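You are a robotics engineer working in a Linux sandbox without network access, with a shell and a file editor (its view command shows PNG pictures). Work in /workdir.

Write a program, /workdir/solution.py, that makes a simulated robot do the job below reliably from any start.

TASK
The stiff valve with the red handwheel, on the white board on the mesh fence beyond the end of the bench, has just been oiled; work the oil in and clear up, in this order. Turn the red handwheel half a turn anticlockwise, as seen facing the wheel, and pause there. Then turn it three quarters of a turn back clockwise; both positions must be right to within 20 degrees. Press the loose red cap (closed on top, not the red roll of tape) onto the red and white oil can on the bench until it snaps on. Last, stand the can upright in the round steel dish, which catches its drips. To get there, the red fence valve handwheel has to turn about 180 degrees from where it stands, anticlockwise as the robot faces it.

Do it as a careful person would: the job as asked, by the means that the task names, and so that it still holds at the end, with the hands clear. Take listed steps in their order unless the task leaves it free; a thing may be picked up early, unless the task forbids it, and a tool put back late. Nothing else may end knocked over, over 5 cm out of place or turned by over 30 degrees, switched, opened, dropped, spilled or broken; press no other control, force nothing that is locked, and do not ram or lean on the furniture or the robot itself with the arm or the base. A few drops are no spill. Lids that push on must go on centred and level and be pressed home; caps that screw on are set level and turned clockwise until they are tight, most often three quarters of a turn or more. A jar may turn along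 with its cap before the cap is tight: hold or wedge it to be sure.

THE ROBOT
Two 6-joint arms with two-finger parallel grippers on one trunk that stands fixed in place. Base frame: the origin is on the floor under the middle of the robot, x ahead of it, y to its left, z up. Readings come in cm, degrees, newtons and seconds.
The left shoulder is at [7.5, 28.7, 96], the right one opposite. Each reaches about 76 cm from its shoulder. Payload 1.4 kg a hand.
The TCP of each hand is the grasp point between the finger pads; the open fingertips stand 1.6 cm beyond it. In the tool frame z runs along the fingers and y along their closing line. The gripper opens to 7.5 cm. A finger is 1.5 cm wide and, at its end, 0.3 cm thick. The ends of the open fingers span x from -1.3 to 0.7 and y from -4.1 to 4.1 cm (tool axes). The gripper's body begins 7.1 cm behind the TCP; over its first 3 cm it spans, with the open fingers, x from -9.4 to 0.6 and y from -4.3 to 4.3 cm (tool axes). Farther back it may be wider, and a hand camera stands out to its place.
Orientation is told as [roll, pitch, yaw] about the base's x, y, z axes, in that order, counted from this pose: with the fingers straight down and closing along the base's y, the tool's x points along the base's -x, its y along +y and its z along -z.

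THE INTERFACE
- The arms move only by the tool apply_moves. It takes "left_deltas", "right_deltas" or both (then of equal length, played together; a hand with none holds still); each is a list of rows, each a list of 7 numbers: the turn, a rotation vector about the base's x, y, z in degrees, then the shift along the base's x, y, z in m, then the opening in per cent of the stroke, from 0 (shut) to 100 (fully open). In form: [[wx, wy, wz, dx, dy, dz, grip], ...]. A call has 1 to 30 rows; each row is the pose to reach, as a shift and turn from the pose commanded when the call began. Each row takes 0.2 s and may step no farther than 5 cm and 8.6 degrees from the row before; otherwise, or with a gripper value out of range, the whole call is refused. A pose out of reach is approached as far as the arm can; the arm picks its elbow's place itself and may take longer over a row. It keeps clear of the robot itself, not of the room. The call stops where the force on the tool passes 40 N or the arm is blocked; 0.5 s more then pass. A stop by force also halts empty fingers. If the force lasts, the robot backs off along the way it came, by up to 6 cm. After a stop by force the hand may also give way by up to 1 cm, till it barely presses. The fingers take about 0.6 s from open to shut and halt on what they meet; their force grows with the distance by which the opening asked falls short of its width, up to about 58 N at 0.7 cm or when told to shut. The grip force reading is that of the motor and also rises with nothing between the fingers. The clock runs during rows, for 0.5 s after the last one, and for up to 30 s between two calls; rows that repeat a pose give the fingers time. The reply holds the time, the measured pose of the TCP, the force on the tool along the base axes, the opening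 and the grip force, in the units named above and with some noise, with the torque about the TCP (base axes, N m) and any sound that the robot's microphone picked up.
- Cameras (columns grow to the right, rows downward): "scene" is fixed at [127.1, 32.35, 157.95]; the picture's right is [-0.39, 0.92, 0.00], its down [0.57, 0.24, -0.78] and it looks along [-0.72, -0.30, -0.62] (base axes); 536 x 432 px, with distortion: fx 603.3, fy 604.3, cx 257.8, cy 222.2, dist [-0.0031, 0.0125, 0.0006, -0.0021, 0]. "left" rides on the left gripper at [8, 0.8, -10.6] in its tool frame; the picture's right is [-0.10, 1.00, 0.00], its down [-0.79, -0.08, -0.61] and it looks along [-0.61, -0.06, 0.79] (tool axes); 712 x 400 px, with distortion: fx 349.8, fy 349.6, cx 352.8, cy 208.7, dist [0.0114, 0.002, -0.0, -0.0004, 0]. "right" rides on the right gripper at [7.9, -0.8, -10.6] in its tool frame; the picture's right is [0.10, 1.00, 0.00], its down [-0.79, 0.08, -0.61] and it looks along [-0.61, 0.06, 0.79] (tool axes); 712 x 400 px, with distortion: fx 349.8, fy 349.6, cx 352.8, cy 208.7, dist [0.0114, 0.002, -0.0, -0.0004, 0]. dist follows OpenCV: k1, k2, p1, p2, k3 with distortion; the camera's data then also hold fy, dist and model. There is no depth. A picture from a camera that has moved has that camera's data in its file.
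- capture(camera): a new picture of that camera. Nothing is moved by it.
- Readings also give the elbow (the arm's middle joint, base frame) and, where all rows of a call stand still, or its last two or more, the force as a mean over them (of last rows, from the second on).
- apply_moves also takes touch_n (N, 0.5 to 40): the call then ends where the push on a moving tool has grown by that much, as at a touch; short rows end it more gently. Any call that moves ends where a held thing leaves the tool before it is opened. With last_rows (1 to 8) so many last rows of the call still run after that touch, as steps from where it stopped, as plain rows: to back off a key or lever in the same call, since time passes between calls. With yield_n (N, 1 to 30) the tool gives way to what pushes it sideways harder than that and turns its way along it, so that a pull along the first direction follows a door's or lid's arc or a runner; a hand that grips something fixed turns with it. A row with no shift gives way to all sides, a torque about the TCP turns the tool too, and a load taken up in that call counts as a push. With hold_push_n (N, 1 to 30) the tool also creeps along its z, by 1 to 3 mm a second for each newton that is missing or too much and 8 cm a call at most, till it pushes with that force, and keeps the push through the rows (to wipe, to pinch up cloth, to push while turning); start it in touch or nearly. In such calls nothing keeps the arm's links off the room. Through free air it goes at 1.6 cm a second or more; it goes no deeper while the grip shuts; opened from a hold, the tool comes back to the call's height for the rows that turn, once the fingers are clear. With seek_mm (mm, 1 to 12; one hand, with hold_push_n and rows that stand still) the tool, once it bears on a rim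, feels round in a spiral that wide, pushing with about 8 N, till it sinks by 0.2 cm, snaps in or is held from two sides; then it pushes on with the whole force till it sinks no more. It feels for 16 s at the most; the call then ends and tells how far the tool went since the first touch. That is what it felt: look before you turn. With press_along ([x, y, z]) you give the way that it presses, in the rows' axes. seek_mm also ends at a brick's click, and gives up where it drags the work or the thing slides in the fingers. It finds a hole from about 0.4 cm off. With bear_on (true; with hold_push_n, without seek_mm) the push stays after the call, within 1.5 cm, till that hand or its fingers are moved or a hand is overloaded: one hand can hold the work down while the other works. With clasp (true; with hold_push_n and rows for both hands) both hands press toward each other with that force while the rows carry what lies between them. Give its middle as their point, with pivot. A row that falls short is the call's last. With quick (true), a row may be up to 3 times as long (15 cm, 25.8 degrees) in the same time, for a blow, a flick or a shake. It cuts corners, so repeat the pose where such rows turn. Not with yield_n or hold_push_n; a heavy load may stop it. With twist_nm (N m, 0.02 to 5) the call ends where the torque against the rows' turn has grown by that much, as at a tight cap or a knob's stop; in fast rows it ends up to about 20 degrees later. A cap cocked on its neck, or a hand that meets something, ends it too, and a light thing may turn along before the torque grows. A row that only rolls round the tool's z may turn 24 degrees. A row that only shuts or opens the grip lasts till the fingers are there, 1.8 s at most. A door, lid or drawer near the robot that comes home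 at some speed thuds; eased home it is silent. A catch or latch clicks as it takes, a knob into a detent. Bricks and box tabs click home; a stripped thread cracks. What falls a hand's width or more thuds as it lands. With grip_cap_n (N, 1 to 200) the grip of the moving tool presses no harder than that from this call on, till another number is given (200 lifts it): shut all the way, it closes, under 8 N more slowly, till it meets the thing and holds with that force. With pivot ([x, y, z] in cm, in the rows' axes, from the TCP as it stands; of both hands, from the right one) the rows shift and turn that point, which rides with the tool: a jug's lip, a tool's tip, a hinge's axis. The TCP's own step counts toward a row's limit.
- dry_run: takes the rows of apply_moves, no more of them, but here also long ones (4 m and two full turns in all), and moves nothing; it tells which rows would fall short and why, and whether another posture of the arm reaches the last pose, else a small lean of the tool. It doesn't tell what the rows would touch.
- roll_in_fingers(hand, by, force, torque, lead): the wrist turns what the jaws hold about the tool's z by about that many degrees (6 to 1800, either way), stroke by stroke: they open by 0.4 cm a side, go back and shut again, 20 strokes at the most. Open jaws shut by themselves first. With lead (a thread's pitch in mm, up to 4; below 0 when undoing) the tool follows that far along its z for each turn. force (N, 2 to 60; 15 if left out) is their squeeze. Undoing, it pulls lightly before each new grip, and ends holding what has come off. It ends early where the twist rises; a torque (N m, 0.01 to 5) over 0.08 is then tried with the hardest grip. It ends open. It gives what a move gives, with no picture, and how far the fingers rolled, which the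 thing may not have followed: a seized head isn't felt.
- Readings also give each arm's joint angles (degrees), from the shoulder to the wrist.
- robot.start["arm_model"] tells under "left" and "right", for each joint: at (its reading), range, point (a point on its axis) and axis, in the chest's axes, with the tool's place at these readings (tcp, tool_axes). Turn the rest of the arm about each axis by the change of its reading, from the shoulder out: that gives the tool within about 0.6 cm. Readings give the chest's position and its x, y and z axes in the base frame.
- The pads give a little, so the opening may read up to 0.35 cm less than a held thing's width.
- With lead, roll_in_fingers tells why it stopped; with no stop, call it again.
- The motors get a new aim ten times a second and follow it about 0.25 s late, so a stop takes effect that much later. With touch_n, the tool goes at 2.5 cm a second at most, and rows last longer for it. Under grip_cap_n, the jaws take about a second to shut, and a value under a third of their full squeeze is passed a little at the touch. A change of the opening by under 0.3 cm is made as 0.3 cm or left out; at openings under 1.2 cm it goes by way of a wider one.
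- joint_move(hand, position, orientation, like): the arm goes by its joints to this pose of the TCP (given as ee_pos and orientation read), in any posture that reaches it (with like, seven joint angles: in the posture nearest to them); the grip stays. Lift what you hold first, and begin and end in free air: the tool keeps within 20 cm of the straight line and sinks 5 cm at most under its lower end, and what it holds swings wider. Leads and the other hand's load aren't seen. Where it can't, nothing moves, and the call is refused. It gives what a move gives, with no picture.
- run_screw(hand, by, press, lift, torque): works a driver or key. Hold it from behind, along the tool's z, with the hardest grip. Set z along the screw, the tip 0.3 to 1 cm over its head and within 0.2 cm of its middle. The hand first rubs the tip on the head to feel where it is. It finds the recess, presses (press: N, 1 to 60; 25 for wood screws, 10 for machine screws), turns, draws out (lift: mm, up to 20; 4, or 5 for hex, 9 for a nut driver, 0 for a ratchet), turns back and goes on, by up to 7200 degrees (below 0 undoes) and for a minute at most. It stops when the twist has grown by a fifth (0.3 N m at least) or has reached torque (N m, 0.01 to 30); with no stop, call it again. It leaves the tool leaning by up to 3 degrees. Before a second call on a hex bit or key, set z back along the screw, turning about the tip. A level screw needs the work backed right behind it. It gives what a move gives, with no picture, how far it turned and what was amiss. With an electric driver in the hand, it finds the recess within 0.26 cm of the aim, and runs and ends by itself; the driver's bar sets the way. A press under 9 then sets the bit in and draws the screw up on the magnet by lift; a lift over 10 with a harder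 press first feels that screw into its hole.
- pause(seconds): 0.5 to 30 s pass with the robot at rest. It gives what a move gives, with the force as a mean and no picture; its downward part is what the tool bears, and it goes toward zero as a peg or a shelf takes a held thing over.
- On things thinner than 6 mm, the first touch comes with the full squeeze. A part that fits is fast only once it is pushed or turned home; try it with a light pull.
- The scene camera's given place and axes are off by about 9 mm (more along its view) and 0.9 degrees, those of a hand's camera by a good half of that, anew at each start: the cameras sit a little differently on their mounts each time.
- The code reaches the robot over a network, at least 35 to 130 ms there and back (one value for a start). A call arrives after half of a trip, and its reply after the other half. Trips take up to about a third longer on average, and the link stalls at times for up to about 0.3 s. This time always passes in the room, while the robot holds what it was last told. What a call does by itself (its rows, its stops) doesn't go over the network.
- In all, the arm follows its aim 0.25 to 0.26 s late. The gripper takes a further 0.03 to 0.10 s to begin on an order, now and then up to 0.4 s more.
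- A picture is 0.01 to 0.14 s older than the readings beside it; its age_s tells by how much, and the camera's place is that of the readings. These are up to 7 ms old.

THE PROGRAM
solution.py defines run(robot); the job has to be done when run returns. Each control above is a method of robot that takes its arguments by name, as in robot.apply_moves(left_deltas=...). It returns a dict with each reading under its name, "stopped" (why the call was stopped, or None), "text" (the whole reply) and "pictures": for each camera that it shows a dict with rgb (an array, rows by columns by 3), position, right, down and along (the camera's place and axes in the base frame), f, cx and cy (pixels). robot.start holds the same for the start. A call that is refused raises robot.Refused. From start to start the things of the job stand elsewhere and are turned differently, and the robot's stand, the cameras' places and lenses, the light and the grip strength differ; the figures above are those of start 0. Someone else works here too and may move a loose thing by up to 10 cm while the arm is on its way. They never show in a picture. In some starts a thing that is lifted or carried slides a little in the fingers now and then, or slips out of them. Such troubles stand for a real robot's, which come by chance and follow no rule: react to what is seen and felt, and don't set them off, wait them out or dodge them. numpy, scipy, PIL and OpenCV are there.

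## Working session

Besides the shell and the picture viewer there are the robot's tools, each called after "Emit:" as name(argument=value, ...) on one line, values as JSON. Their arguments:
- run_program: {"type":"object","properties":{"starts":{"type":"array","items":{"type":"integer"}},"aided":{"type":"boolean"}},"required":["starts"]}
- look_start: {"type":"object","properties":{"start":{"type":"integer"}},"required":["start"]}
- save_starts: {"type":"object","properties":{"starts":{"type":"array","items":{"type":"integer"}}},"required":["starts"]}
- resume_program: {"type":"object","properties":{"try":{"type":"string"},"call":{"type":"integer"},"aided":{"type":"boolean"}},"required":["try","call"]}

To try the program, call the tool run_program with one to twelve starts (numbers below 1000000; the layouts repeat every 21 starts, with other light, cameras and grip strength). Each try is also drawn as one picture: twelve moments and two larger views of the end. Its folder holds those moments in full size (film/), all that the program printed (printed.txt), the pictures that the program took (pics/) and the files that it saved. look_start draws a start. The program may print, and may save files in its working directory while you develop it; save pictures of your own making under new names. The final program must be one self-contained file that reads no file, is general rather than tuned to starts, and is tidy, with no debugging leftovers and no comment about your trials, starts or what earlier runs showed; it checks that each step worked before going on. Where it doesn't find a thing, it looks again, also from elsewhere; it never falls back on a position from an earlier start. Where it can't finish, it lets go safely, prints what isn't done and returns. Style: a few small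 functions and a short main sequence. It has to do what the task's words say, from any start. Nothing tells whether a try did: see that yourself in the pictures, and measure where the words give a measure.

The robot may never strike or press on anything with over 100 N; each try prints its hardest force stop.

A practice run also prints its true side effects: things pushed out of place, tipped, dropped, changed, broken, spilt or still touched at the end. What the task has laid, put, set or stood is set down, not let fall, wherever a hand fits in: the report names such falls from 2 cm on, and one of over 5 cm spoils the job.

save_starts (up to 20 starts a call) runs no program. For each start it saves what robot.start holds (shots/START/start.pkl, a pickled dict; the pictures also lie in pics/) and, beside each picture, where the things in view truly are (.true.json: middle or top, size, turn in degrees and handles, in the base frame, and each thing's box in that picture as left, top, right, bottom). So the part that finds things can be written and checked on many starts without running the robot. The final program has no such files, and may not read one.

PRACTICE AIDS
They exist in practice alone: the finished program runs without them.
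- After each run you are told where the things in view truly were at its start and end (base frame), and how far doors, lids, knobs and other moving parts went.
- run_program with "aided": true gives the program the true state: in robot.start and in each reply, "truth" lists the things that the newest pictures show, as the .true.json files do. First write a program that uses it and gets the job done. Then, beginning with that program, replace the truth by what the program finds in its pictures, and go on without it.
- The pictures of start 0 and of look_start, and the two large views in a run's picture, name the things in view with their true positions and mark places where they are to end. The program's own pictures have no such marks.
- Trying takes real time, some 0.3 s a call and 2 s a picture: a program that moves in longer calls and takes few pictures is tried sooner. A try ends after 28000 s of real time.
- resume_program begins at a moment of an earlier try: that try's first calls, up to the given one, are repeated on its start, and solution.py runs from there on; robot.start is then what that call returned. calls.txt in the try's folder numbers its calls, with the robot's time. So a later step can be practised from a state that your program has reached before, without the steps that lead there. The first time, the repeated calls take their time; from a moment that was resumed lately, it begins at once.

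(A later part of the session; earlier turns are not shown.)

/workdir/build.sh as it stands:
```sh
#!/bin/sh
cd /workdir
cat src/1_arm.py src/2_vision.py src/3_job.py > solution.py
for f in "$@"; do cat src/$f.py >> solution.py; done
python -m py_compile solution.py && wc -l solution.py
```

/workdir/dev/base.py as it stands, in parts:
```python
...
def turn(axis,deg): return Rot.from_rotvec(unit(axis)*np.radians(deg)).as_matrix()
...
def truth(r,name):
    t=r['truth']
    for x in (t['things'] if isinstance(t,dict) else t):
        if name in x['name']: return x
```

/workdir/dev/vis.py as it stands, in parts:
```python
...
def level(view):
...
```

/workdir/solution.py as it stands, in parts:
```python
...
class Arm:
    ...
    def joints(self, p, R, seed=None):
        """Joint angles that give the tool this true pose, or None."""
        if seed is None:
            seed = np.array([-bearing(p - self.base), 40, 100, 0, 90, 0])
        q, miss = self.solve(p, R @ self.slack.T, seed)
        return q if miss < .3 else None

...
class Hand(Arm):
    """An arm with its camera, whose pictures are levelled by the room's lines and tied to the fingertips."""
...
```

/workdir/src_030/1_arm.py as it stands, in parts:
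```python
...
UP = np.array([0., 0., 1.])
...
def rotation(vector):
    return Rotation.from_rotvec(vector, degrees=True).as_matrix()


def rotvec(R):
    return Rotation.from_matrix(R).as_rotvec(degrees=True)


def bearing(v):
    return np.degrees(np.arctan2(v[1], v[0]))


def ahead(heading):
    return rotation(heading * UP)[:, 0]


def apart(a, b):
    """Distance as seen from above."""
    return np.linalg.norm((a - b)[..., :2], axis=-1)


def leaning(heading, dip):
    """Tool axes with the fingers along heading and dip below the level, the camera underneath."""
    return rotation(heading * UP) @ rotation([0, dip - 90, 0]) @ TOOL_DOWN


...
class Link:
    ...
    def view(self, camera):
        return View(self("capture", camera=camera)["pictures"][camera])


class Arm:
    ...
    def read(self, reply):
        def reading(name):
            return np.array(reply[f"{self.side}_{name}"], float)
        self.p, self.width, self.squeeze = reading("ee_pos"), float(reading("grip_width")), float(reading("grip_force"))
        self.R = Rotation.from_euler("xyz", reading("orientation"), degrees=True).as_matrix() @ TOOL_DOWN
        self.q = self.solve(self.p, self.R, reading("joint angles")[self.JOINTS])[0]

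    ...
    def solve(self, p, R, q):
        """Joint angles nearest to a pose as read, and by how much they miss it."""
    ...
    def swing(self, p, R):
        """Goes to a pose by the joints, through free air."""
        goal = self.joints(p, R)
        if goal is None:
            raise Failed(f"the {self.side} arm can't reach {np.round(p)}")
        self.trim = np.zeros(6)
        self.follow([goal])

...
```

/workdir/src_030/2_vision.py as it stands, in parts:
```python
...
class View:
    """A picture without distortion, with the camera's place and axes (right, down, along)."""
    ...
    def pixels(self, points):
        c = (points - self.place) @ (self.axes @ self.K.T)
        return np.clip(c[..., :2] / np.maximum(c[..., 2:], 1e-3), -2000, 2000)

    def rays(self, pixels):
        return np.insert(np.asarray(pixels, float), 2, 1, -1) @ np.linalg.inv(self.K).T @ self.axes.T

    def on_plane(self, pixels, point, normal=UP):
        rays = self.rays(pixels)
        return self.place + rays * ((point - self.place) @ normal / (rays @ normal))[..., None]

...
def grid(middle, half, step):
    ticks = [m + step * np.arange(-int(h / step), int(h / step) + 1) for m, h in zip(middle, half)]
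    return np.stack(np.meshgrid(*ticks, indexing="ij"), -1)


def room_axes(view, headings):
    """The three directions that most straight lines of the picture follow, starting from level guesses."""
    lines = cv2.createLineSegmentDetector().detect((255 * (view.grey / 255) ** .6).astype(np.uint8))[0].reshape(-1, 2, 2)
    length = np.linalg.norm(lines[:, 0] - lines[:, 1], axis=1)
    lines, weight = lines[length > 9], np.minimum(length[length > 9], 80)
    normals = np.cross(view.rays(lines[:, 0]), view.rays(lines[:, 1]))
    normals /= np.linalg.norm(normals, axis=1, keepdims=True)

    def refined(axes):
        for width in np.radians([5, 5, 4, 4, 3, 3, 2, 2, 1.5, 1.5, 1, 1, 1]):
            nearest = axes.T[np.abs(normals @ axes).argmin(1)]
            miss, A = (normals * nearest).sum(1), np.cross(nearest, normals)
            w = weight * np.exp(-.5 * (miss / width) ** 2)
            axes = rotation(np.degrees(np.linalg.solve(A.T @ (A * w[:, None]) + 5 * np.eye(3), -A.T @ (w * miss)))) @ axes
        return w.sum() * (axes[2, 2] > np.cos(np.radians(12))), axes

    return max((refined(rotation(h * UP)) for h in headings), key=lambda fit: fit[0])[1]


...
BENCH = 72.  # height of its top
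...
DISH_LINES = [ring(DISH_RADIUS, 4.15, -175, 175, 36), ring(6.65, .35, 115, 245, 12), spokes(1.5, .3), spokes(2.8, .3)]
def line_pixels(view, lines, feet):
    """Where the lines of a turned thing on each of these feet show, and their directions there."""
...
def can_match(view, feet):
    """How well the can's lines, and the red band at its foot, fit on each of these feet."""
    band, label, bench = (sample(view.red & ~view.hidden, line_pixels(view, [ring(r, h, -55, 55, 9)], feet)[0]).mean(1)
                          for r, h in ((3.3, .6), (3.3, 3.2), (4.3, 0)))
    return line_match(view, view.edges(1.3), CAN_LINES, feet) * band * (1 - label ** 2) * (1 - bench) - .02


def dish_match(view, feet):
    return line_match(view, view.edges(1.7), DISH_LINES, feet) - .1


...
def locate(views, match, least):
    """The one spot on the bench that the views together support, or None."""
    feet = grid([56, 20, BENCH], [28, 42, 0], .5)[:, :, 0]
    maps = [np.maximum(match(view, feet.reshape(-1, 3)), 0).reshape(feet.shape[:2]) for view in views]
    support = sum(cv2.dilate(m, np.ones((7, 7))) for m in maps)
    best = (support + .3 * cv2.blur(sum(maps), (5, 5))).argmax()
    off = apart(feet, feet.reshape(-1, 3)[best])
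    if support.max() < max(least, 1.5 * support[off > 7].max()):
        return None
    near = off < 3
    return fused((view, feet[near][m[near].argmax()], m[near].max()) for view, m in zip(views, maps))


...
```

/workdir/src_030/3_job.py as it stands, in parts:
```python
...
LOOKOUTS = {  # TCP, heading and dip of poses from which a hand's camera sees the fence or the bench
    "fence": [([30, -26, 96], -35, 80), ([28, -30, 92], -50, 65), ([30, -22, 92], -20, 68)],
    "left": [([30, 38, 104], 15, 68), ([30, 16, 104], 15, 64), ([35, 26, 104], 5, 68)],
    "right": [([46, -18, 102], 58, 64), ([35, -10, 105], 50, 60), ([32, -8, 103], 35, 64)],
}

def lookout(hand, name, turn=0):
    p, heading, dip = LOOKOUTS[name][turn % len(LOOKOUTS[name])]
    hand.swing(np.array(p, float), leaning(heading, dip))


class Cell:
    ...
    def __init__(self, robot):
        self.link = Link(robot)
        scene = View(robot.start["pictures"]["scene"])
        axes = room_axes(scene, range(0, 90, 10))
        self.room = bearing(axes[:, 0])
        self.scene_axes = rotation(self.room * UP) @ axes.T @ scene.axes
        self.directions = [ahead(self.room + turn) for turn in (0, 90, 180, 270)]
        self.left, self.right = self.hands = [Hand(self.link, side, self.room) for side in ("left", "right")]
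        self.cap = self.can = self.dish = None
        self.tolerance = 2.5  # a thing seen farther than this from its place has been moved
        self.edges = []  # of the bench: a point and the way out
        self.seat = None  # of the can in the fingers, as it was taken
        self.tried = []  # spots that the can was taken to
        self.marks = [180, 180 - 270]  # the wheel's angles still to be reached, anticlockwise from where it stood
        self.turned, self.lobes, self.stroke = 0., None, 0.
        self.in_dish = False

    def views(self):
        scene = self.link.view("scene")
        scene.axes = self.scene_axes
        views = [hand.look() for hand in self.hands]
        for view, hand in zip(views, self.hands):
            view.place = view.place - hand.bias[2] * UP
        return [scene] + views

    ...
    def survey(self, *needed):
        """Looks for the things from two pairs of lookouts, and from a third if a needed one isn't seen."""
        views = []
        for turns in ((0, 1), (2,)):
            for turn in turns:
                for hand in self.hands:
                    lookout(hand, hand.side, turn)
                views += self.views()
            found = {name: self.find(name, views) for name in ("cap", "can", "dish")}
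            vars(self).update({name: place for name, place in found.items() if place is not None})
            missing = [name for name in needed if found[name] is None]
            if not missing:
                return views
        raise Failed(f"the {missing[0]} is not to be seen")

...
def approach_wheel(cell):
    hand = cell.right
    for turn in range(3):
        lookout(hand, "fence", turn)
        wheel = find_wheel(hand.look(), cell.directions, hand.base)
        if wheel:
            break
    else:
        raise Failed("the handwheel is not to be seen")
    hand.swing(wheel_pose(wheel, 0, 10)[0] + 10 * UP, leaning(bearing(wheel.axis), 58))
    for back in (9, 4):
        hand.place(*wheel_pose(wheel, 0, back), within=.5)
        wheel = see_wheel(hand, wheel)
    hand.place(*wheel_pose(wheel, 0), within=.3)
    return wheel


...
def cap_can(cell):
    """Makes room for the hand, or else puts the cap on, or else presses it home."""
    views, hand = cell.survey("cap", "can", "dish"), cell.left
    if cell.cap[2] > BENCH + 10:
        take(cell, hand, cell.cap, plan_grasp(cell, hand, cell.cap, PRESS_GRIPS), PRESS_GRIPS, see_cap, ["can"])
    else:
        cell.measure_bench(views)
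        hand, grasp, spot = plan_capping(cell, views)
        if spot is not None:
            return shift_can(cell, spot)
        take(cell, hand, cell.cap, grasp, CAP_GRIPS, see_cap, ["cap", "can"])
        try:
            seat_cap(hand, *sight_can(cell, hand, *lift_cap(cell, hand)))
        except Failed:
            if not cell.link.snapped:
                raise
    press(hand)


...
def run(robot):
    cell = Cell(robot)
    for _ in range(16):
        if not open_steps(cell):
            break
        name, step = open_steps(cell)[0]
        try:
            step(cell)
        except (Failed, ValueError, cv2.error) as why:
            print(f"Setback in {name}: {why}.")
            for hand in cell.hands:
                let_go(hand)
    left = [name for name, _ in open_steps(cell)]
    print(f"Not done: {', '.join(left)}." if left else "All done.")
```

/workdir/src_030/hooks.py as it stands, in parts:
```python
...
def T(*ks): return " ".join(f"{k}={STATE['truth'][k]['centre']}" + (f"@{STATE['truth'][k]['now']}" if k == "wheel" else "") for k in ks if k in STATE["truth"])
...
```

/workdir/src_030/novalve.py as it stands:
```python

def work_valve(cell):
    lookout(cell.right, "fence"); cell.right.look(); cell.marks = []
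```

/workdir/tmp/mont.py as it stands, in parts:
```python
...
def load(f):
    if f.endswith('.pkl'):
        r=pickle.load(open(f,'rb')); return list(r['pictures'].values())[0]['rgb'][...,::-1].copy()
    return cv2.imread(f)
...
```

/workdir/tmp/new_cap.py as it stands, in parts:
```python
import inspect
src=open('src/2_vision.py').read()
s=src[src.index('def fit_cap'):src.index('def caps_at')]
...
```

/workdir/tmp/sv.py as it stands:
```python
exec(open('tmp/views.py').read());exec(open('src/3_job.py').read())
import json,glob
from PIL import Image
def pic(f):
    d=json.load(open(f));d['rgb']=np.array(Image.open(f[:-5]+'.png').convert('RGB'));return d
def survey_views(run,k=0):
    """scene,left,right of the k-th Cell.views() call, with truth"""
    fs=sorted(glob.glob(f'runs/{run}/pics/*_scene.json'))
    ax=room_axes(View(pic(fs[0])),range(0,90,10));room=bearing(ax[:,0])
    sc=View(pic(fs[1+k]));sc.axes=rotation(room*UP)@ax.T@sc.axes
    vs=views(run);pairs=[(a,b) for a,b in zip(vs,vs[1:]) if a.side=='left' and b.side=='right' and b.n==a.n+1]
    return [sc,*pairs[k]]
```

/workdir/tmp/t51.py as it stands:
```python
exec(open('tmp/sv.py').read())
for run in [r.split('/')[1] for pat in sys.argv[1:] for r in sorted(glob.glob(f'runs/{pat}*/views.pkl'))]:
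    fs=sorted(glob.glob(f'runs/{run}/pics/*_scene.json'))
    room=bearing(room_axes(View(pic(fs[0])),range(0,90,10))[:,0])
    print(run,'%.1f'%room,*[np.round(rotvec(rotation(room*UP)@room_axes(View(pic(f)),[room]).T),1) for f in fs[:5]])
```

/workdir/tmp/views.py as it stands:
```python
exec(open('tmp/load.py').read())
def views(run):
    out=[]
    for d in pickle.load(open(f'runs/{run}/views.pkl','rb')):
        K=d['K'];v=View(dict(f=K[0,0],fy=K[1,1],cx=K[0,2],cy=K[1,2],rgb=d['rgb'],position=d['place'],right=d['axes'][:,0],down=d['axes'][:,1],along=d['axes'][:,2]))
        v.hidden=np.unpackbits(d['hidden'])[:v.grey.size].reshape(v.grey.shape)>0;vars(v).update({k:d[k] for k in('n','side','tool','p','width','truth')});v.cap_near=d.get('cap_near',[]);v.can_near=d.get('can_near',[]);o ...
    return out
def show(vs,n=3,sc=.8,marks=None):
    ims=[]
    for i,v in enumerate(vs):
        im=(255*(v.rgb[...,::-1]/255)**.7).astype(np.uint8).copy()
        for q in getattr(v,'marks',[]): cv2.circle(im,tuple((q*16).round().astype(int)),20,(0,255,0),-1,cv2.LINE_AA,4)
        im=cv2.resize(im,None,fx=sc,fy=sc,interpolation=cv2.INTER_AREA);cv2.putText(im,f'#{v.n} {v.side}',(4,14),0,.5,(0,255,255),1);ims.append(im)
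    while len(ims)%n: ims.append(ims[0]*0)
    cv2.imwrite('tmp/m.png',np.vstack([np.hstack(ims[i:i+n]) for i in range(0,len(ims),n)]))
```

```bash
cd /workdir; grep -h "fool\|find dish" runs/031_start88/log.txt | sed 's/  */ /g' | cut -c1-130 | head -12; for s in 84 85; do sed -n '/fool 4/,$p' runs/031_start$s/log.txt | grep "fool\|find dish"| sed 's/  */ /g; s/cap=[^]]*]//' | cut -c1-130; done; cat > tmp/t53.py <<'E'
exec(open('tmp/sv.py').read())
run=sys.argv[1];V=sum((survey_views(run,int(k)) for k in sys.argv[2:]),[])
t=np.array(V[2].truth['dish']['centre'])*[1,1,0]+72*UP
feet=grid([56,20,BENCH],[28,42,0],.5)[:,:,0]
maps=[np.maximum(dish_match(v,feet.reshape(-1,3)),0).reshape(feet.shape[:2]) for v in V]
sup=sum(cv2.dilate(m,np.ones((7,7))) for m in maps);off=apart(feet,t);r=feet[off>7][sup[off>7].argmax()];offr=apart(feet,r)
print('%.2f/%.2f'%(sup[off<3].max(),sup[off>7].max()),r,[round(100*m[off<3].max()) for m in maps],[round(100*m[offr<3].max()) for m in maps])
for i,(v,m) in enumerate(zip(V,maps)):
    v.marks=list(line_pixels(v,DISH_LINES,np.array([feet[off<3][m[off<3].argmax()],feet[offr<3][m[offr<3].argmax()]]))[0].reshape(-1,2))
    if i%3==0:
        v.n=V[i+1].n;v.side='scene';v.rgb=cv2.copyMakeBorder(v.rgb[16:416],0,0,0,712-v.rgb.shape[1],0);v.marks=[q-[0,16] for q in v.marks]
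show(V)
E
python tmp/t53.py 031_start88 6 7 8
```

```text
 13.3 #12 find dish -> None | cap=[70.0, 4.9, 74.3] can=[65.1, 11.2, 80.1] dish=[53.1, 36.3, 74.1]
 20.1 #17 find dish -> None | cap=[70.0, 4.9, 74.3] can=[65.1, 11.2, 80.1] dish=[53.1, 36.3, 74.1]
 32.9 #27 find dish -> None | cap=[70.0, 4.9, 74.3] can=[65.1, 11.2, 80.1] dish=[53.1, 36.3, 74.1]
 39.2 #32 find dish -> None | cap=[70.0, 4.9, 74.3] can=[65.1, 11.2, 80.1] dish=[53.1, 36.3, 74.1]
 51.8 #42 find dish -> None | cap=[70.0, 4.9, 74.3] can=[65.1, 11.2, 80.1] dish=[53.1, 36.3, 74.1]
 58.1 #47 find dish -> None | cap=[70.0, 4.9, 74.3] can=[65.1, 11.2, 80.1] dish=[53.1, 36.3, 74.1]
 71.1 #57 find dish -> None | cap=[70.0, 4.9, 74.3] can=[65.1, 11.2, 80.1] dish=[53.1, 36.3, 74.1]
 77.4 #62 find dish -> None | cap=[70.0, 4.9, 74.3] can=[65.1, 11.2, 80.1] dish=[53.1, 36.3, 74.1]
 90.3 #72 find dish -> None | cap=[70.0, 4.9, 74.3] can=[65.1, 11.2, 80.1] dish=[53.1, 36.3, 74.1]
 96.5 #77 find dish -> None | cap=[70.0, 4.9, 74.3] can=[65.1, 11.2, 80.1] dish=[53.1, 36.3, 74.1]
 109.3 #87 find dish -> None | cap=[70.0, 4.9, 74.3] can=[65.1, 11.2, 80.1] dish=[53.1, 36.3, 74.1]
 115.8 #92 find dish -> None | cap=[70.0, 4.9, 74.3] can=[65.1, 11.2, 80.1] dish=[53.1, 36.3, 74.1]
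 135.4 !! fool 4 dish [-0.68 8.59 0. ] -> [46.97 26.16 72. ]
 137.4 #119 find dish -> [47.89 17.2 72. ] |  can=[57.1, 8.7, 82.5] dish=[47.7, 17.3, 74.1]
 139.2 #124 find dish -> [47.89 17.21 72. ] |  can=[57.1, 8.8, 82.5] dish=[47.7, 17.3, 74.1]
 142.1 #130 find dish -> [47.9 17.22 72. ] |  can=[56.1, 9.5, 85.5] dish=[47.7, 17.3, 74.1]
 145.1 #135 find dish -> [47.44 17.25 72. ] |  can=[47.4, 19.5, 85.6] dish=[47.7, 17.3, 74.1]
 169.6 #162 find dish -> [47.96 17.28 72. ] |  can=[47.8, 19.4, 81.5] dish=[47.7, 17.3, 74.1]
 135.7 !! fool 4 dish [-0.03 4.56 0. ] -> [46.17 38.22 72. ]
 139.3 #135 find dish -> [46.14 34.23 72. ] |  can=[64.0, 31.3, 82.5] dish=[45.7, 33.7, 74.1]
 141.4 #140 find dish -> [46.27 34.7 72. ] |  can=[60.8, 32.9, 83.0] dish=[45.7, 33.7, 74.1]
 144.4 #146 find dish -> [46.43 35.28 72. ] |  can=[58.3, 33.8, 85.8] dish=[45.7, 33.7, 74.1]
 147.4 #151 find dish -> [46.11 34.24 72. ] |  can=[45.9, 38.2, 85.4] dish=[45.7, 33.7, 74.1]
 173.2 #180 find dish -> [46.07 34.3 72. ] |  can=[45.5, 36.7, 81.5] dish=[45.7, 34.1, 74.1]
1.00/0.64 [48.5 31.  72. ] [0, 22, 5, 0, 22, 15, 0, 26, 10] [0, 3, 18, 0, 15, 20, 0, 4, 16]
```

View /workdir/tmp/m.png

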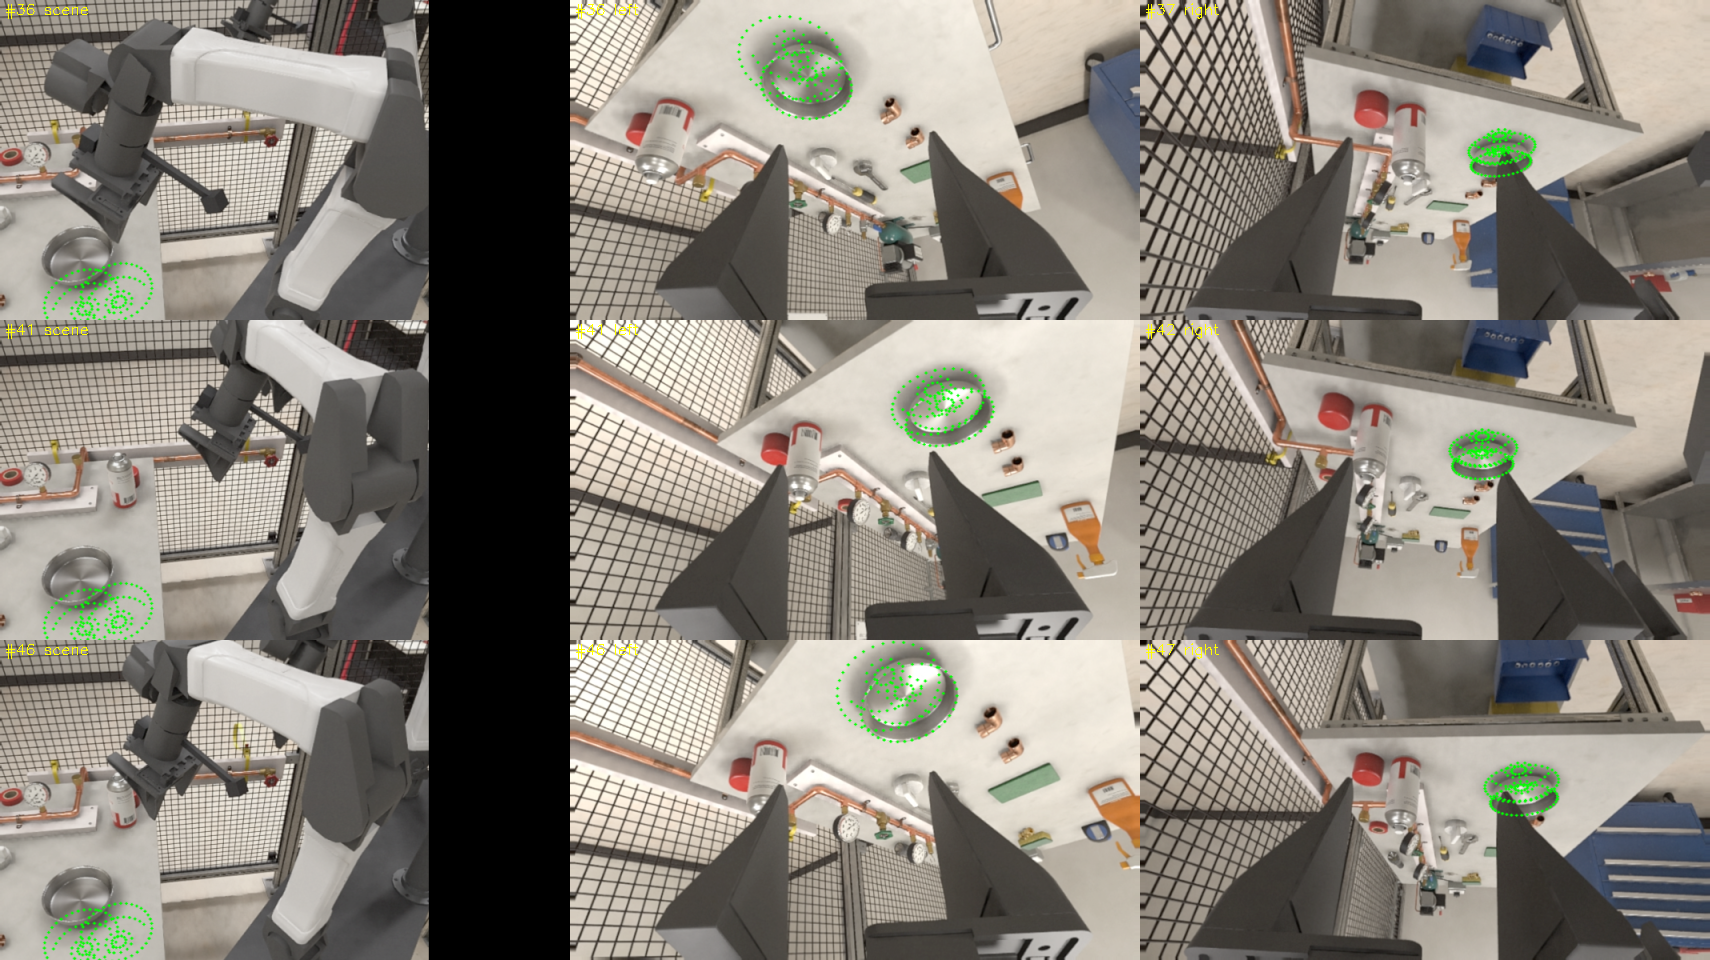

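```bash
cd /workdir; cat > tmp/t54.py <<'E'
exec(open('tmp/sv.py').read())
from multiprocessing import Pool
def one(f):
    v=View(pic(f));ax=room_axes(v,range(0,90,10));room=bearing(ax[:,0])
    return f,room,rotvec(rotation(room*UP)@ax.T)
fs=sorted(glob.glob('runs/0[23]*/pics/000_scene.json')+glob.glob('shots/*/pics/000_scene.json'))
seen={}
for f in fs: seen[re.findall(r'(?:start|shots/)(\d+)',f)[0]]=f
with Pool(2) as P: R=P.map(one,seen.values())
print(len(R));a=np.array([[r[1],*r[2]] for r in R]);print(np.median(a,0),a.std(0))
for r in R:
    if abs(r[1]-45)>1.4 or np.abs(r[2]).max()>1.3: print(r)
E
python tmp/t54.py; python tmp/t51.py 031_start88
```

```text
90
[45.    0.04 -0.07 -0.  ] [0.55 0.76 0.63 0.01]
('runs/028_start49/pics/000_scene.json', np.float64(44.80185817574292), array([ 0.42, -1.61,  0.01]))
('runs/029_start73/pics/000_scene.json', np.float64(46.47876834849753), array([-0.41,  0.52,  0.  ]))
('runs/031_start88/pics/000_scene.json', np.float64(45.603210421216346), array([-4.72, -2.82, -0.07]))
('shots/13/pics/000_scene.json', np.float64(43.99989444157475), array([-1.56, -0.26, -0.01]))
('shots/17/pics/000_scene.json', np.float64(44.35778829725482), array([ 1.37,  0.51, -0.01]))
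('shots/21/pics/000_scene.json', np.float64(44.66806641465425), array([-1.53,  0.39, -0.01]))
031_start88 45.6 [-4.7 -2.8 -0.1] [0.1 1.  1.5] [-2.4  0.   0. ] [0.1 1.  1.4] [-2.   0.3  0.2]
```

```bash
cd /workdir; cat > tmp/t55.py <<'E'
exec(open('tmp/sv.py').read())
from multiprocessing import Pool
def lines_of(view):
    lines = cv2.createLineSegmentDetector().detect((255 * (view.grey / 255) ** .6).astype(np.uint8))[0].reshape(-1, 2, 2)
    length = np.linalg.norm(lines[:, 0] - lines[:, 1], axis=1)
    lines, weight = lines[length > 9], np.minimum(length[length > 9], 80)
    normals = np.cross(view.rays(lines[:, 0]), view.rays(lines[:, 1]))
    return normals/np.linalg.norm(normals, axis=1, keepdims=True),weight
def ra(L,headings,widths,hold):
    normals,weight=L
    def refined(axes):
        for width in np.radians(widths):
            nearest = axes.T[np.abs(normals @ axes).argmin(1)]
            miss, A = (normals * nearest).sum(1), np.cross(nearest, normals)
            w = weight * np.exp(-.5 * (miss / width) ** 2)
            axes = rotation(np.degrees(np.linalg.solve(A.T @ (A * w[:, None]) + np.diag([5+hold,5+hold,5]), -A.T @ (w * miss)+hold*np.cross(axes[:,2],UP)))) @ axes
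        return w.sum() * (axes[2, 2] > np.cos(np.radians(12))), axes
    return max((refined(rotation(h * UP)) for h in headings), key=lambda fit: fit[0])[1]
W=[5, 5, 4, 4, 3, 3, 2, 2, 1.5, 1.5, 1, 1, 1]
opts=[0,30,100,300,1000,1e6]
def one(run):
    f=f'runs/{run}/pics/000_scene.json';v=View(pic(f));L=lines_of(v);out=[]
    try:
        V=survey_views(run,1);T=V[2].truth;can=np.array(T['can']['centre'])*[1,1,0]+72*UP
    except Exception: return None
    sc=V[0];feet=grid(can,[12,12,0],.25).reshape(-1,3);sc.axes=v.axes;m=can_match(sc,feet);px=sc.pixels(feet[m.argmax()]) if m.max()>.1 else None
    for hold in opts:
        ax=ra(L,range(0,90,10),W,hold);room=bearing(ax[:,0]);turn=rotation(room*UP)@ax.T;sc.axes=turn@v.axes
        out.append([(room-45+45)%90-45,*rotvec(turn)[:2],*((sc.on_plane(px,72*UP)-can)[:2] if px is not None else [np.nan]*2)])
    return out
seen={}
for f in sorted(glob.glob('runs/02[5-9]*/views.pkl')+glob.glob('runs/03*/views.pkl')): seen[re.findall(r'start(\d+)',f)[0]]=f.split('/')[1]
with Pool(2) as P: R=P.map(one,seen.values())
a=np.array([r for r in R if r]);print(a.shape,np.isfinite(a[:,0,3]).sum())
for i,o in enumerate(opts): print(o,'mean',np.nanmean(a[:,i],0),'sd',np.nanstd(a[:,i],0),'max',np.nanmax(np.abs(a[:,i]),0))
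E
python tmp/t55.py
```

```text
(53, 6, 5) 47
0 mean [ 0.07  0.02 -0.03  0.06 -0.56] sd [0.57 0.85 0.73 1.98 2.12] max [ 1.48  4.72  2.82 11.94 13.98]
30 mean [ 0.05  0.06  0.04 -0.18 -0.41] sd [0.57 0.5  0.53 0.93 0.85] max [1.46 1.1  1.22 2.08 3.7 ]
100 mean [ 0.05  0.06  0.06 -0.25 -0.41] sd [0.58 0.4  0.43 0.9  0.71] max [1.42 0.98 1.03 2.06 1.92]
300 mean [ 0.04  0.04  0.06 -0.24 -0.45] sd [0.59 0.31 0.34 0.99 0.78] max [1.56 0.83 0.87 2.39 1.96]
1000 mean [ 0.04  0.02  0.04 -0.2  -0.47] sd [0.61 0.19 0.22 1.09 0.89] max [1.78 0.59 0.6  2.55 1.99]
1000000.0 mean [ 0.02  0.    0.   -0.13 -0.5 ] sd [0.68 0.   0.   1.2  1.03] max [2.26 0.   0.   2.5  2.75]
```

```bash
cd /workdir; python - <<'E'
def sub(f,a,b):
    s=open(f).read(); assert s.count(a)==1,(f,a,s.count(a)); open(f,'w').write(s.replace(a,b))
V,J='src/2_vision.py','src/3_job.py'
sub(V,'''def room_axes(view, headings):
    """The three directions that most straight lines of the picture follow, starting from level guesses."""''','''def room_axes(view, headings, hold=0):
    """The three directions that most straight lines of the picture follow; hold draws them toward the level."""''')
sub(V,'''            axes = rotation(np.degrees(np.linalg.solve(A.T @ (A * w[:, None]) + 5 * np.eye(3), -A.T @ (w * miss)))) @ axes
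''','''            stiffness = A.T @ (A * w[:, None]) + np.diag([5 + hold, 5 + hold, 5])
            axes = rotation(np.degrees(np.linalg.solve(stiffness, hold * np.cross(axes[:, 2], UP) - A.T @ (w * miss)))) @ axes
''')
sub(V,'support[off > 7]','support[off > 10]')
sub(J,'axes = room_axes(scene, range(0, 90, 10))','axes = room_axes(scene, range(0, 90, 10), hold=100)')
sub('tmp/sv.py','range(0,90,10));room','range(0,90,10),100);room')
sub(J,'''def lookout(hand, name, turn=0):
    p, heading, dip = LOOKOUTS[name][turn % len(LOOKOUTS[name])]
    hand.swing(np.array(p, float), leaning(heading, dip))
''','''def lookout(hand, name, turn, setbacks):
    """Goes to a lookout, or after a setback to a new place beside it."""
    p, heading, dip = LOOKOUTS[name][turn]
    hand.swing(p + min(setbacks, 3) * ahead(140 * setbacks), leaning(heading, dip))
''')
sub(J,'lookout(hand, hand.side, turn)','lookout(hand, hand.side, turn, self.setbacks)')
sub(J,'lookout(hand, "fence", turn)','lookout(hand, "fence", turn, cell.setbacks)')
sub('src/novalve.py','"fence")','"fence", 0, 0)')
sub(J,'''        self.in_dish = False
''','''        self.in_dish, self.setbacks = False, 0
''')
sub(J,'''            print(f"Setback in {name}: {why}.")
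''','''            print(f"Setback in {name}: {why}.")
            cell.setbacks += 1
''')
sub(J,'''            missing = [name for name in needed if found[name] is None]
''','''            missing = [name for name in found if found[name] is None and (name in needed or getattr(self, name) is None)]
''')
sub(J,'cell.survey("cap", "can", "dish")','cell.survey("cap", "can")')
E
cat > tmp/t56.py <<'E'
exec(open('tmp/sv.py').read())
from multiprocessing import Pool
def one(run):
    out=[];D=pickle.load(open(f'runs/{run}/views.pkl','rb'));S=[]
    for side in('left','right'):
        fs=sorted(glob.glob(f'runs/{run}/pics/*_{side}.json'))[1:];ds=[d for d in D if d['side']==side]
        if len(fs)!=len(ds): return [f'{run} count {len(fs)} {len(ds)}'],[]
        last=None
        for f,d in zip(fs,ds):
            j=json.load(open(f));raw=Rotation.from_matrix(np.c_[j['right'],j['down'],j['along']]).as_matrix()
            turn=rotvec(d['axes']@raw.T);S.append(np.linalg.norm(turn))
            if last is not None and np.linalg.norm(d['p']-last[0])<9 and np.linalg.norm(turn-last[1])>3.5: out.append(f"{run} #{d['n']} {side} {d['p']} w{d['width']} {last[1]} -> {turn}")
            last=d['p'],turn
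    return out,S
runs=[r.split('/')[1] for pat in sys.argv[1:] for r in sorted(glob.glob(f'runs/{pat}*/views.pkl'))]
with Pool(2) as P: R=P.map(one,runs)
for o,_ in R: [print(x) for x in o[:4]]
S=np.concatenate([s for _,s in R]);print(len(S),np.percentile(S,[50,90,99,100]))
E
python tmp/t56.py 029 030 031 | sed 's/  */ /g' | head -50
```

```text
029_start66 #93 right [ 43.11 -33.45 68.33] w7.49 [-2.99 3.31 0.65] -> [-34.12 -19.09 -5.5 ]
029_start66 #99 right [ 43.03 -33.42 68.27] w7.49 [-34.12 -19.09 -5.5 ] -> [-2.1 1.46 -0.21]
029_start66 #266 right [ 43.21 -33.56 68.23] w7.49 [-2.28 2.59 -0.26] -> [-33.68 -19.4 -5.93]
029_start66 #272 right [ 43.17 -33.44 68.2 ] w7.5 [-33.68 -19.4 -5.93] -> [-1.31 1. -0.8 ]
2119 [ 3.11 5.03 38.69 39.66]
```

```bash
cd /workdir; cat > tmp/t57.py <<'E'
exec(open('tmp/sv.py').read())
st=pickle.load(open('shots/0/start.pkl','rb'))
class Rb: start=st
H={s:Hand(Rb,s,45) for s in('left','right')};H['fence']=H['right']
for n in LOOKOUTS:
    for p,hd,dip in LOOKOUTS[n]:
        print(n,p,[k for k in range(16) if H[n].joints(p+min(k,3)*ahead(140*k),leaning(hd,dip)) is None])
E
python tmp/t57.py; ./build.sh; awk 'length>130' solution.py | wc -l
```

```text
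fence [30, -26, 96] []
fence [28, -30, 92] []
fence [30, -22, 92] []
left [30, 38, 104] []
left [30, 16, 104] []
left [35, 26, 104] []
right [46, -18, 102] []
right [35, -10, 105] []
right [32, -8, 103] []
1149 solution.py
2
```

Emit:
run_program(starts=[91,92,93,94,95,96,97,98,99,100,101,102])

```text
start 91: the program ran to its end; ended at 279 s after 236 calls; force stops 0; side effects: none; picture: runs/032_start91/film.png
truly, at the start (base frame, cm): red fence valve handwheel middle [44.5, -27.8, 68.4], turned to 360.0 degrees (shut 0.0, open 1440.0); penetrating oil can middle [60.7, 22.6, 80.1], turned 130.0 degrees; steel parts dish middle [50.7, 36.3, 74.1], turned -117.0 degrees; red tie tab middle [56.1, -29.5, 76.9], turned to -0.0 degrees (shut 0.0, open 25.0)
truly, at the end (base frame, cm): red fence valve handwheel middle [44.5, -27.8, 68.4], turned to 269.9 degrees (shut 0.0, open 1440.0); penetrating oil can middle [50.8, 35.8, 81.5], turned 144.0 degrees; steel parts dish middle [50.7, 36.3, 74.1], turned -116.0 degrees; lid middle [50.8, 35.8, 88.7], turned 123.0 degrees
truly, parts that move: red fence valve handwheel turns from 0 (shut) to 1440 (open) degrees: 360 at the start, 269.9 to 540.7 on the way, 269.9 at the end; red tie tab turns from 0 (shut) to 25 (open) degrees: -0 at the start, -0 to -0 on the way, -0 at the end; yellow cable tie tail turns from 0 (shut) to 30 (open) degrees: -0 at the start, -0 to -0 on the way, -0 at the end; green bench valve handwheel turns from 0 (shut) to 1440 (open) degrees: 0 at the start, 0 to 0 on the way, 0 at the end; fittings drawer slides from 0 (shut) to 340 (open) mm: 0 at the start, 0 to 0 on the way, 0 at the end
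All done.

start 92: the program ran to its end; ended at 322 s after 278 calls; force stops 0; side effects: none; picture: runs/032_start92/film.png
truly, at the start (base frame, cm): red fence valve handwheel middle [44.5, -27.8, 68.4], turned to 360.0 degrees (shut 0.0, open 1440.0); penetrating oil can middle [63.3, 24.8, 80.1], turned -87.0 degrees; steel parts dish middle [57.1, 37.6, 74.1], turned -45.0 degrees; red tie tab middle [56.1, -29.5, 76.9], turned to -0.0 degrees (shut 0.0, open 25.0)
truly, at the end (base frame, cm): penetrating oil can middle [57.6, 37.5, 81.5], turned -74.0 degrees; steel parts dish middle [57.1, 37.6, 74.1], turned -45.0 degrees; lid middle [57.6, 37.5, 88.7], turned 151.0 degrees
truly, parts that move: red fence valve handwheel turns from 0 (shut) to 1440 (open) degrees: 360 at the start, 268.9 to 540.1 on the way, 268.9 at the end; red tie tab turns from 0 (shut) to 25 (open) degrees: -0 at the start, -0 to -0 on the way, -0 at the end; yellow cable tie tail turns from 0 (shut) to 30 (open) degrees: -0 at the start, -0 to -0 on the way, -0 at the end; green bench valve handwheel turns from 0 (shut) to 1440 (open) degrees: 0 at the start, 0 to 0 on the way, 0 at the end; fittings drawer slides from 0 (shut) to 340 (open) mm: 0 at the start, 0 to 0 on the way, 0 at the end
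Setback in standing the can in the dish: the can has slid in the fingers.
All done.

start 93: the program ran to its end; ended at 279 s after 232 calls; force stops 0; side effects: none; picture: runs/032_start93/film.png
truly, at the start (base frame, cm): red fence valve handwheel middle [40.9, -38.4, 68.4], turned to 360.0 degrees (shut 0.0, open 1440.0); penetrating oil can middle [53.0, 16.8, 80.1], turned 142.0 degrees; steel parts dish middle [46.2, 30.4, 74.1], turned 36.0 degrees; red tie tab middle [52.5, -40.2, 76.9], turned to -0.0 degrees (shut 0.0, open 25.0)
truly, at the end (base frame, cm): red fence valve handwheel middle [40.9, -38.4, 68.4], turned to 266.0 degrees (shut 0.0, open 1440.0); penetrating oil can middle [47.0, 30.4, 81.5], turned 158.0 degrees; steel parts dish middle [46.2, 30.4, 74.1], turned 36.0 degrees; lid middle [47.0, 30.4, 88.7], turned 150.0 degrees
truly, parts that move: red fence valve handwheel turns from 0 (shut) to 1440 (open) degrees: 360 at the start, 266 to 542.7 on the way, 266 at the end; red tie tab turns from 0 (shut) to 25 (open) degrees: -0 at the start, -0 to -0 on the way, -0 at the end; yellow cable tie tail turns from 0 (shut) to 30 (open) degrees: -0 at the start, -0 to -0 on the way, -0 at the end; green bench valve handwheel turns from 0 (shut) to 1440 (open) degrees: 0 at the start, 0 to 0 on the way, 0 at the end
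All done.

start 94: the program ran to its end; ended at 277 s after 240 calls; force stops 0; side effects: none; picture: runs/032_start94/film.png
truly, at the start (base frame, cm): red fence valve handwheel middle [40.9, -31.3, 68.4], turned to 360.0 degrees (shut 0.0, open 1440.0); penetrating oil can middle [48.8, 20.8, 80.1], turned -46.0 degrees; steel parts dish middle [49.6, 41.6, 74.1], turned -78.0 degrees; lid middle [66.5, 8.5, 74.3], turned 135.0 degrees; red tie tab middle [52.5, -33.1, 76.9], turned to -0.0 degrees (shut 0.0, open 25.0)
truly, at the end (base frame, cm): red fence valve handwheel middle [40.9, -31.3, 68.4], turned to 267.4 degrees (shut 0.0, open 1440.0); penetrating oil can middle [49.3, 41.0, 81.5], turned -19.0 degrees; steel parts dish middle [49.6, 41.6, 74.1], turned -78.0 degrees; lid middle [49.3, 41.0, 88.7], turned 159.0 degrees
truly, parts that move: red fence valve handwheel turns from 0 (shut) to 1440 (open) degrees: 360 at the start, 267.4 to 542.7 on the way, 267.4 at the end; red tie tab turns from 0 (shut) to 25 (open) degrees: -0 at the start, -0 to -0 on the way, -0 at the end; yellow cable tie tail turns from 0 (shut) to 30 (open) degrees: -0 at the start, -0 to -0 on the way, -0 at the end; green bench valve handwheel turns from 0 (shut) to 1440 (open) degrees: 0 at the start, 0 to 0 on the way, 0 at the end; fittings drawer slides from 0 (shut) to 340 (open) mm: 0 at the start, 0 to 0 on the way, 0 at the end
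All done.

start 95: the program ran to its end; ended at 345 s after 281 calls; force stops 0; side effects: none; picture: runs/032_start95/film.png
truly, at the start (base frame, cm): red fence valve handwheel middle [44.5, -34.8, 68.4], turned to 360.0 degrees (shut 0.0, open 1440.0); penetrating oil can middle [64.4, 12.0, 80.1], turned 135.0 degrees; steel parts dish middle [54.6, 35.8, 74.1], turned -113.0 degrees
truly, at the end (base frame, cm): red fence valve handwheel middle [44.5, -34.8, 68.4], turned to 268.1 degrees (shut 0.0, open 1440.0); penetrating oil can middle [54.6, 34.7, 81.5], turned 159.0 degrees; steel parts dish middle [54.6, 35.8, 74.1], turned -113.0 degrees; lid middle [54.6, 34.7, 88.7], turned 143.0 degrees
truly, parts that move: red fence valve handwheel turns from 0 (shut) to 1440 (open) degrees: 360 at the start, 268.1 to 541.5 on the way, 268.1 at the end; red tie tab turns from 0 (shut) to 25 (open) degrees: -0 at the start, -0 to -0 on the way, -0 at the end; yellow cable tie tail turns from 0 (shut) to 30 (open) degrees: -0 at the start, -0 to -0 on the way, -0 at the end; green bench valve handwheel turns from 0 (shut) to 1440 (open) degrees: 0 at the start, 0 to 0 on the way, 0 at the end; fittings drawer slides from 0 (shut) to 340 (open) mm: 0 at the start, 0 to 0 on the way, 0 at the end
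All done.

start 96: the program ran to its end; ended at 272 s after 234 calls; force stops 0; side effects: none; picture: runs/032_start96/film.png
truly, at the start (base frame, cm): red fence valve handwheel middle [40.9, -38.4, 68.4], turned to 360.0 degrees (shut 0.0, open 1440.0); penetrating oil can middle [60.2, 13.1, 80.1], turned -5.0 degrees; steel parts dish middle [62.5, 32.0, 74.1], turned 121.0 degrees; red tie tab middle [52.5, -40.2, 76.9], turned to -0.0 degrees (shut 0.0, open 25.0); lid middle [66.5, 1.4, 74.3], turned 135.0 degrees
truly, at the end (base frame, cm): penetrating oil can middle [62.9, 31.6, 81.5], turned 14.0 degrees; steel parts dish middle [62.5, 32.0, 74.1], turned 121.0 degrees; lid middle [62.9, 31.6, 88.7], turned 129.0 degrees
truly, parts that move: red fence valve handwheel turns from 0 (shut) to 1440 (open) degrees: 360 at the start, 268.7 to 540.6 on the way, 268.7 at the end; red tie tab turns from 0 (shut) to 25 (open) degrees: -0 at the start, -0 to -0 on the way, -0 at the end; yellow cable tie tail turns from 0 (shut) to 30 (open) degrees: -0 at the start, -0 to -0 on the way, -0 at the end; green bench valve handwheel turns from 0 (shut) to 1440 (open) degrees: 0 at the start, 0 to 0 on the way, 0 at the end; relief valve ring slides from 0 (shut) to 6 (open) mm: -0 at the start, -0 to -0 on the way, -0 at the end
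All done.

start 97: the program ran to its end; ended at 284 s after 234 calls; force stops 0; side effects: none; picture: runs/032_start97/film.png
truly, at the start (base frame, cm): red fence valve handwheel middle [40.9, -38.4, 68.4], turned to 360.0 degrees (shut 0.0, open 1440.0); penetrating oil can middle [57.0, 19.2, 80.1], turned -151.0 degrees; steel parts dish middle [47.0, 32.2, 74.1], turned 61.0 degrees; red tie tab middle [52.5, -40.2, 76.9], turned to -0.0 degrees (shut 0.0, open 25.0)
truly, at the end (base frame, cm): red fence valve handwheel middle [40.9, -38.4, 68.4], turned to 268.3 degrees (shut 0.0, open 1440.0); penetrating oil can middle [47.6, 31.8, 81.5], turned -136.0 degrees; steel parts dish middle [47.0, 32.2, 74.1], turned 61.0 degrees; lid middle [47.6, 31.8, 88.7], turned 163.0 degrees
truly, parts that move: red fence valve handwheel turns from 0 (shut) to 1440 (open) degrees: 360 at the start, 268.3 to 540.9 on the way, 268.3 at the end; red tie tab turns from 0 (shut) to 25 (open) degrees: -0 at the start, -0 to -0 on the way, -0 at the end; yellow cable tie tail turns from 0 (shut) to 30 (open) degrees: -0 at the start, -0 to -0 on the way, -0 at the end; green bench valve handwheel turns from 0 (shut) to 1440 (open) degrees: 0 at the start, 0 to 0 on the way, 0 at the end
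All done.

start 98: the program ran to its end; ended at 332 s after 291 calls; force stops 0; side effects: none; picture: runs/032_start98/film.png
truly, at the start (base frame, cm): red fence valve handwheel middle [40.9, -31.3, 68.4], turned to 360.0 degrees (shut 0.0, open 1440.0); penetrating oil can middle [61.2, 15.2, 80.1], turned 135.0 degrees; steel parts dish middle [50.3, 29.9, 74.1], turned -27.0 degrees; red tie tab middle [52.5, -33.1, 76.9], turned to -0.0 degrees (shut 0.0, open 25.0); lid middle [66.5, 8.5, 74.3], turned 135.0 degrees
truly, at the end (base frame, cm): penetrating oil can middle [49.6, 29.7, 81.5], turned 150.0 degrees; steel parts dish middle [50.3, 29.9, 74.1], turned -27.0 degrees; lid middle [49.6, 29.7, 88.7], turned 154.0 degrees
truly, parts that move: red fence valve handwheel turns from 0 (shut) to 1440 (open) degrees: 360 at the start, 268.5 to 541.2 on the way, 268.5 at the end; red tie tab turns from 0 (shut) to 25 (open) degrees: -0 at the start, -0 to -0 on the way, -0 at the end; yellow cable tie tail turns from 0 (shut) to 30 (open) degrees: -0 at the start, -0 to -0 on the way, -0 at the end; green bench valve handwheel turns from 0 (shut) to 1440 (open) degrees: 0 at the start, 0 to 0 on the way, 0 at the end; fittings drawer slides from 0 (shut) to 340 (open) mm: 0 at the start, 0 to 0 on the way, 0 at the end
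All done.

start 99: the program ran to its end; ended at 279 s after 238 calls; force stops 0; side effects: none; picture: runs/032_start99/film.png
truly, at the start (base frame, cm): red fence valve handwheel middle [44.5, -34.8, 68.4], turned to 360.0 degrees (shut 0.0, open 1440.0); penetrating oil can middle [57.6, 21.8, 80.1], turned -131.0 degrees; steel parts dish middle [62.7, 36.3, 74.1], turned -140.0 degrees; red tie tab middle [56.1, -36.6, 76.9], turned to -0.0 degrees (shut 0.0, open 25.0)
truly, at the end (base frame, cm): red fence valve handwheel middle [44.5, -34.8, 68.4], turned to 268.4 degrees (shut 0.0, open 1440.0); penetrating oil can middle [62.7, 36.1, 81.5], turned -114.0 degrees; steel parts dish middle [62.7, 36.3, 74.1], turned -140.0 degrees; lid middle [62.7, 36.1, 88.7], turned 162.0 degrees
truly, parts that move: red fence valve handwheel turns from 0 (shut) to 1440 (open) degrees: 360 at the start, 268.4 to 540.5 on the way, 268.4 at the end; red tie tab turns from 0 (shut) to 25 (open) degrees: -0 at the start, -0 to -0 on the way, -0 at the end; yellow cable tie tail turns from 0 (shut) to 30 (open) degrees: -0 at the start, -0 to -0 on the way, -0 at the end; green bench valve handwheel turns from 0 (shut) to 1440 (open) degrees: 0 at the start, 0 to 0 on the way, 0 at the end; fittings drawer slides from 0 (shut) to 340 (open) mm: 0 at the start, 0 to 0 on the way, 0 at the end
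All done.

start 100: the program ran to its end; ended at 323 s after 283 calls; force stops 0; side effects: none; picture: runs/032_start100/film.png
truly, at the start (base frame, cm): red fence valve handwheel middle [44.5, -34.8, 68.4], turned to 360.0 degrees (shut 0.0, open 1440.0); penetrating oil can middle [56.6, 13.6, 80.1], turned -127.0 degrees; steel parts dish middle [53.3, 34.4, 74.1], turned 135.0 degrees
truly, at the end (base frame, cm): red fence valve handwheel middle [44.5, -34.8, 68.4], turned to 268.7 degrees (shut 0.0, open 1440.0); penetrating oil can middle [53.3, 33.5, 81.5], turned -106.0 degrees; steel parts dish middle [53.3, 34.4, 74.1], turned 135.0 degrees; lid middle [53.3, 33.5, 88.7], turned 128.0 degrees
truly, parts that move: red fence valve handwheel turns from 0 (shut) to 1440 (open) degrees: 360 at the start, 268.7 to 541.3 on the way, 268.7 at the end; red tie tab turns from 0 (shut) to 25 (open) degrees: -0 at the start, -0 to -0 on the way, -0 at the end; yellow cable tie tail turns from 0 (shut) to 30 (open) degrees: -0 at the start, -0 to -0 on the way, -0 at the end; green bench valve handwheel turns from 0 (shut) to 1440 (open) degrees: 0 at the start, 0 to 0 on the way, 0 at the end; fittings drawer slides from 0 (shut) to 340 (open) mm: 0 at the start, 0 to 0 on the way, 0 at the end
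All done.

start 101: the program ran to its end; ended at 343 s after 266 calls; force stops 0; side effects: none; picture: runs/032_start101/film.png
truly, at the start (base frame, cm): red fence valve handwheel middle [48.0, -38.4, 68.4], turned to 360.0 degrees (shut 0.0, open 1440.0); penetrating oil can middle [65.3, 12.0, 80.1], turned -120.0 degrees; steel parts dish middle [51.7, 26.8, 74.1], turned 63.0 degrees; red tie tab middle [59.6, -40.2, 76.9], turned to -0.0 degrees (shut 0.0, open 25.0)
truly, at the end (base frame, cm): red fence valve handwheel middle [48.0, -38.4, 68.4], turned to 270.0 degrees (shut 0.0, open 1440.0); penetrating oil can middle [50.5, 26.5, 81.5], turned -107.0 degrees; steel parts dish middle [51.7, 26.8, 74.1], turned 63.0 degrees; lid middle [50.5, 26.5, 88.7], turned 158.0 degrees
truly, parts that move: red fence valve handwheel turns from 0 (shut) to 1440 (open) degrees: 360 at the start, 270 to 538.5 on the way, 270 at the end; red tie tab turns from 0 (shut) to 25 (open) degrees: -0 at the start, -0 to -0 on the way, -0 at the end; yellow cable tie tail turns from 0 (shut) to 30 (open) degrees: -0 at the start, -0 to -0 on the way, -0 at the end; green bench valve handwheel turns from 0 (shut) to 1440 (open) degrees: 0 at the start, 0 to 0 on the way, 0 at the end; fittings drawer slides from 0 (shut) to 340 (open) mm: 0 at the start, 0 to 0 on the way, 0 at the end
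Setback in standing the can in the dish: things have been moved.
All done.

start 102: the program ran to its end; ended at 338 s after 287 calls; force stops 0; side effects: none; picture: runs/032_start102/film.png
truly, at the start (base frame, cm): red fence valve handwheel middle [48.0, -38.4, 68.4], turned to 360.0 degrees (shut 0.0, open 1440.0); penetrating oil can middle [62.4, 16.1, 80.1], turned 161.0 degrees; steel parts dish middle [54.0, 31.7, 74.1], turned -2.0 degrees
truly, at the end (base frame, cm): penetrating oil can middle [54.0, 31.4, 81.5], turned 177.0 degrees; steel parts dish middle [54.0, 31.7, 74.1], turned -1.0 degrees; lid middle [54.0, 31.4, 88.7], turned 167.0 degrees
truly, parts that move: red fence valve handwheel turns from 0 (shut) to 1440 (open) degrees: 360 at the start, 269 to 540.4 on the way, 269 at the end; red tie tab turns from 0 (shut) to 25 (open) degrees: -0 at the start, -0 to -0 on the way, -0 at the end; yellow cable tie tail turns from 0 (shut) to 30 (open) degrees: -0 at the start, -0 to -0 on the way, -0 at the end; green bench valve handwheel turns from 0 (shut) to 1440 (open) degrees: 0 at the start, 0 to 0 on the way, 0 at the end; fittings drawer slides from 0 (shut) to 340 (open) mm: 0 at the start, 0 to 0 on the way, 0 at the end
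All done.
```

```bash
cd /workdir; cp solution.py solution_032.py; cp -r src src_032
```

```text
(no output)
```

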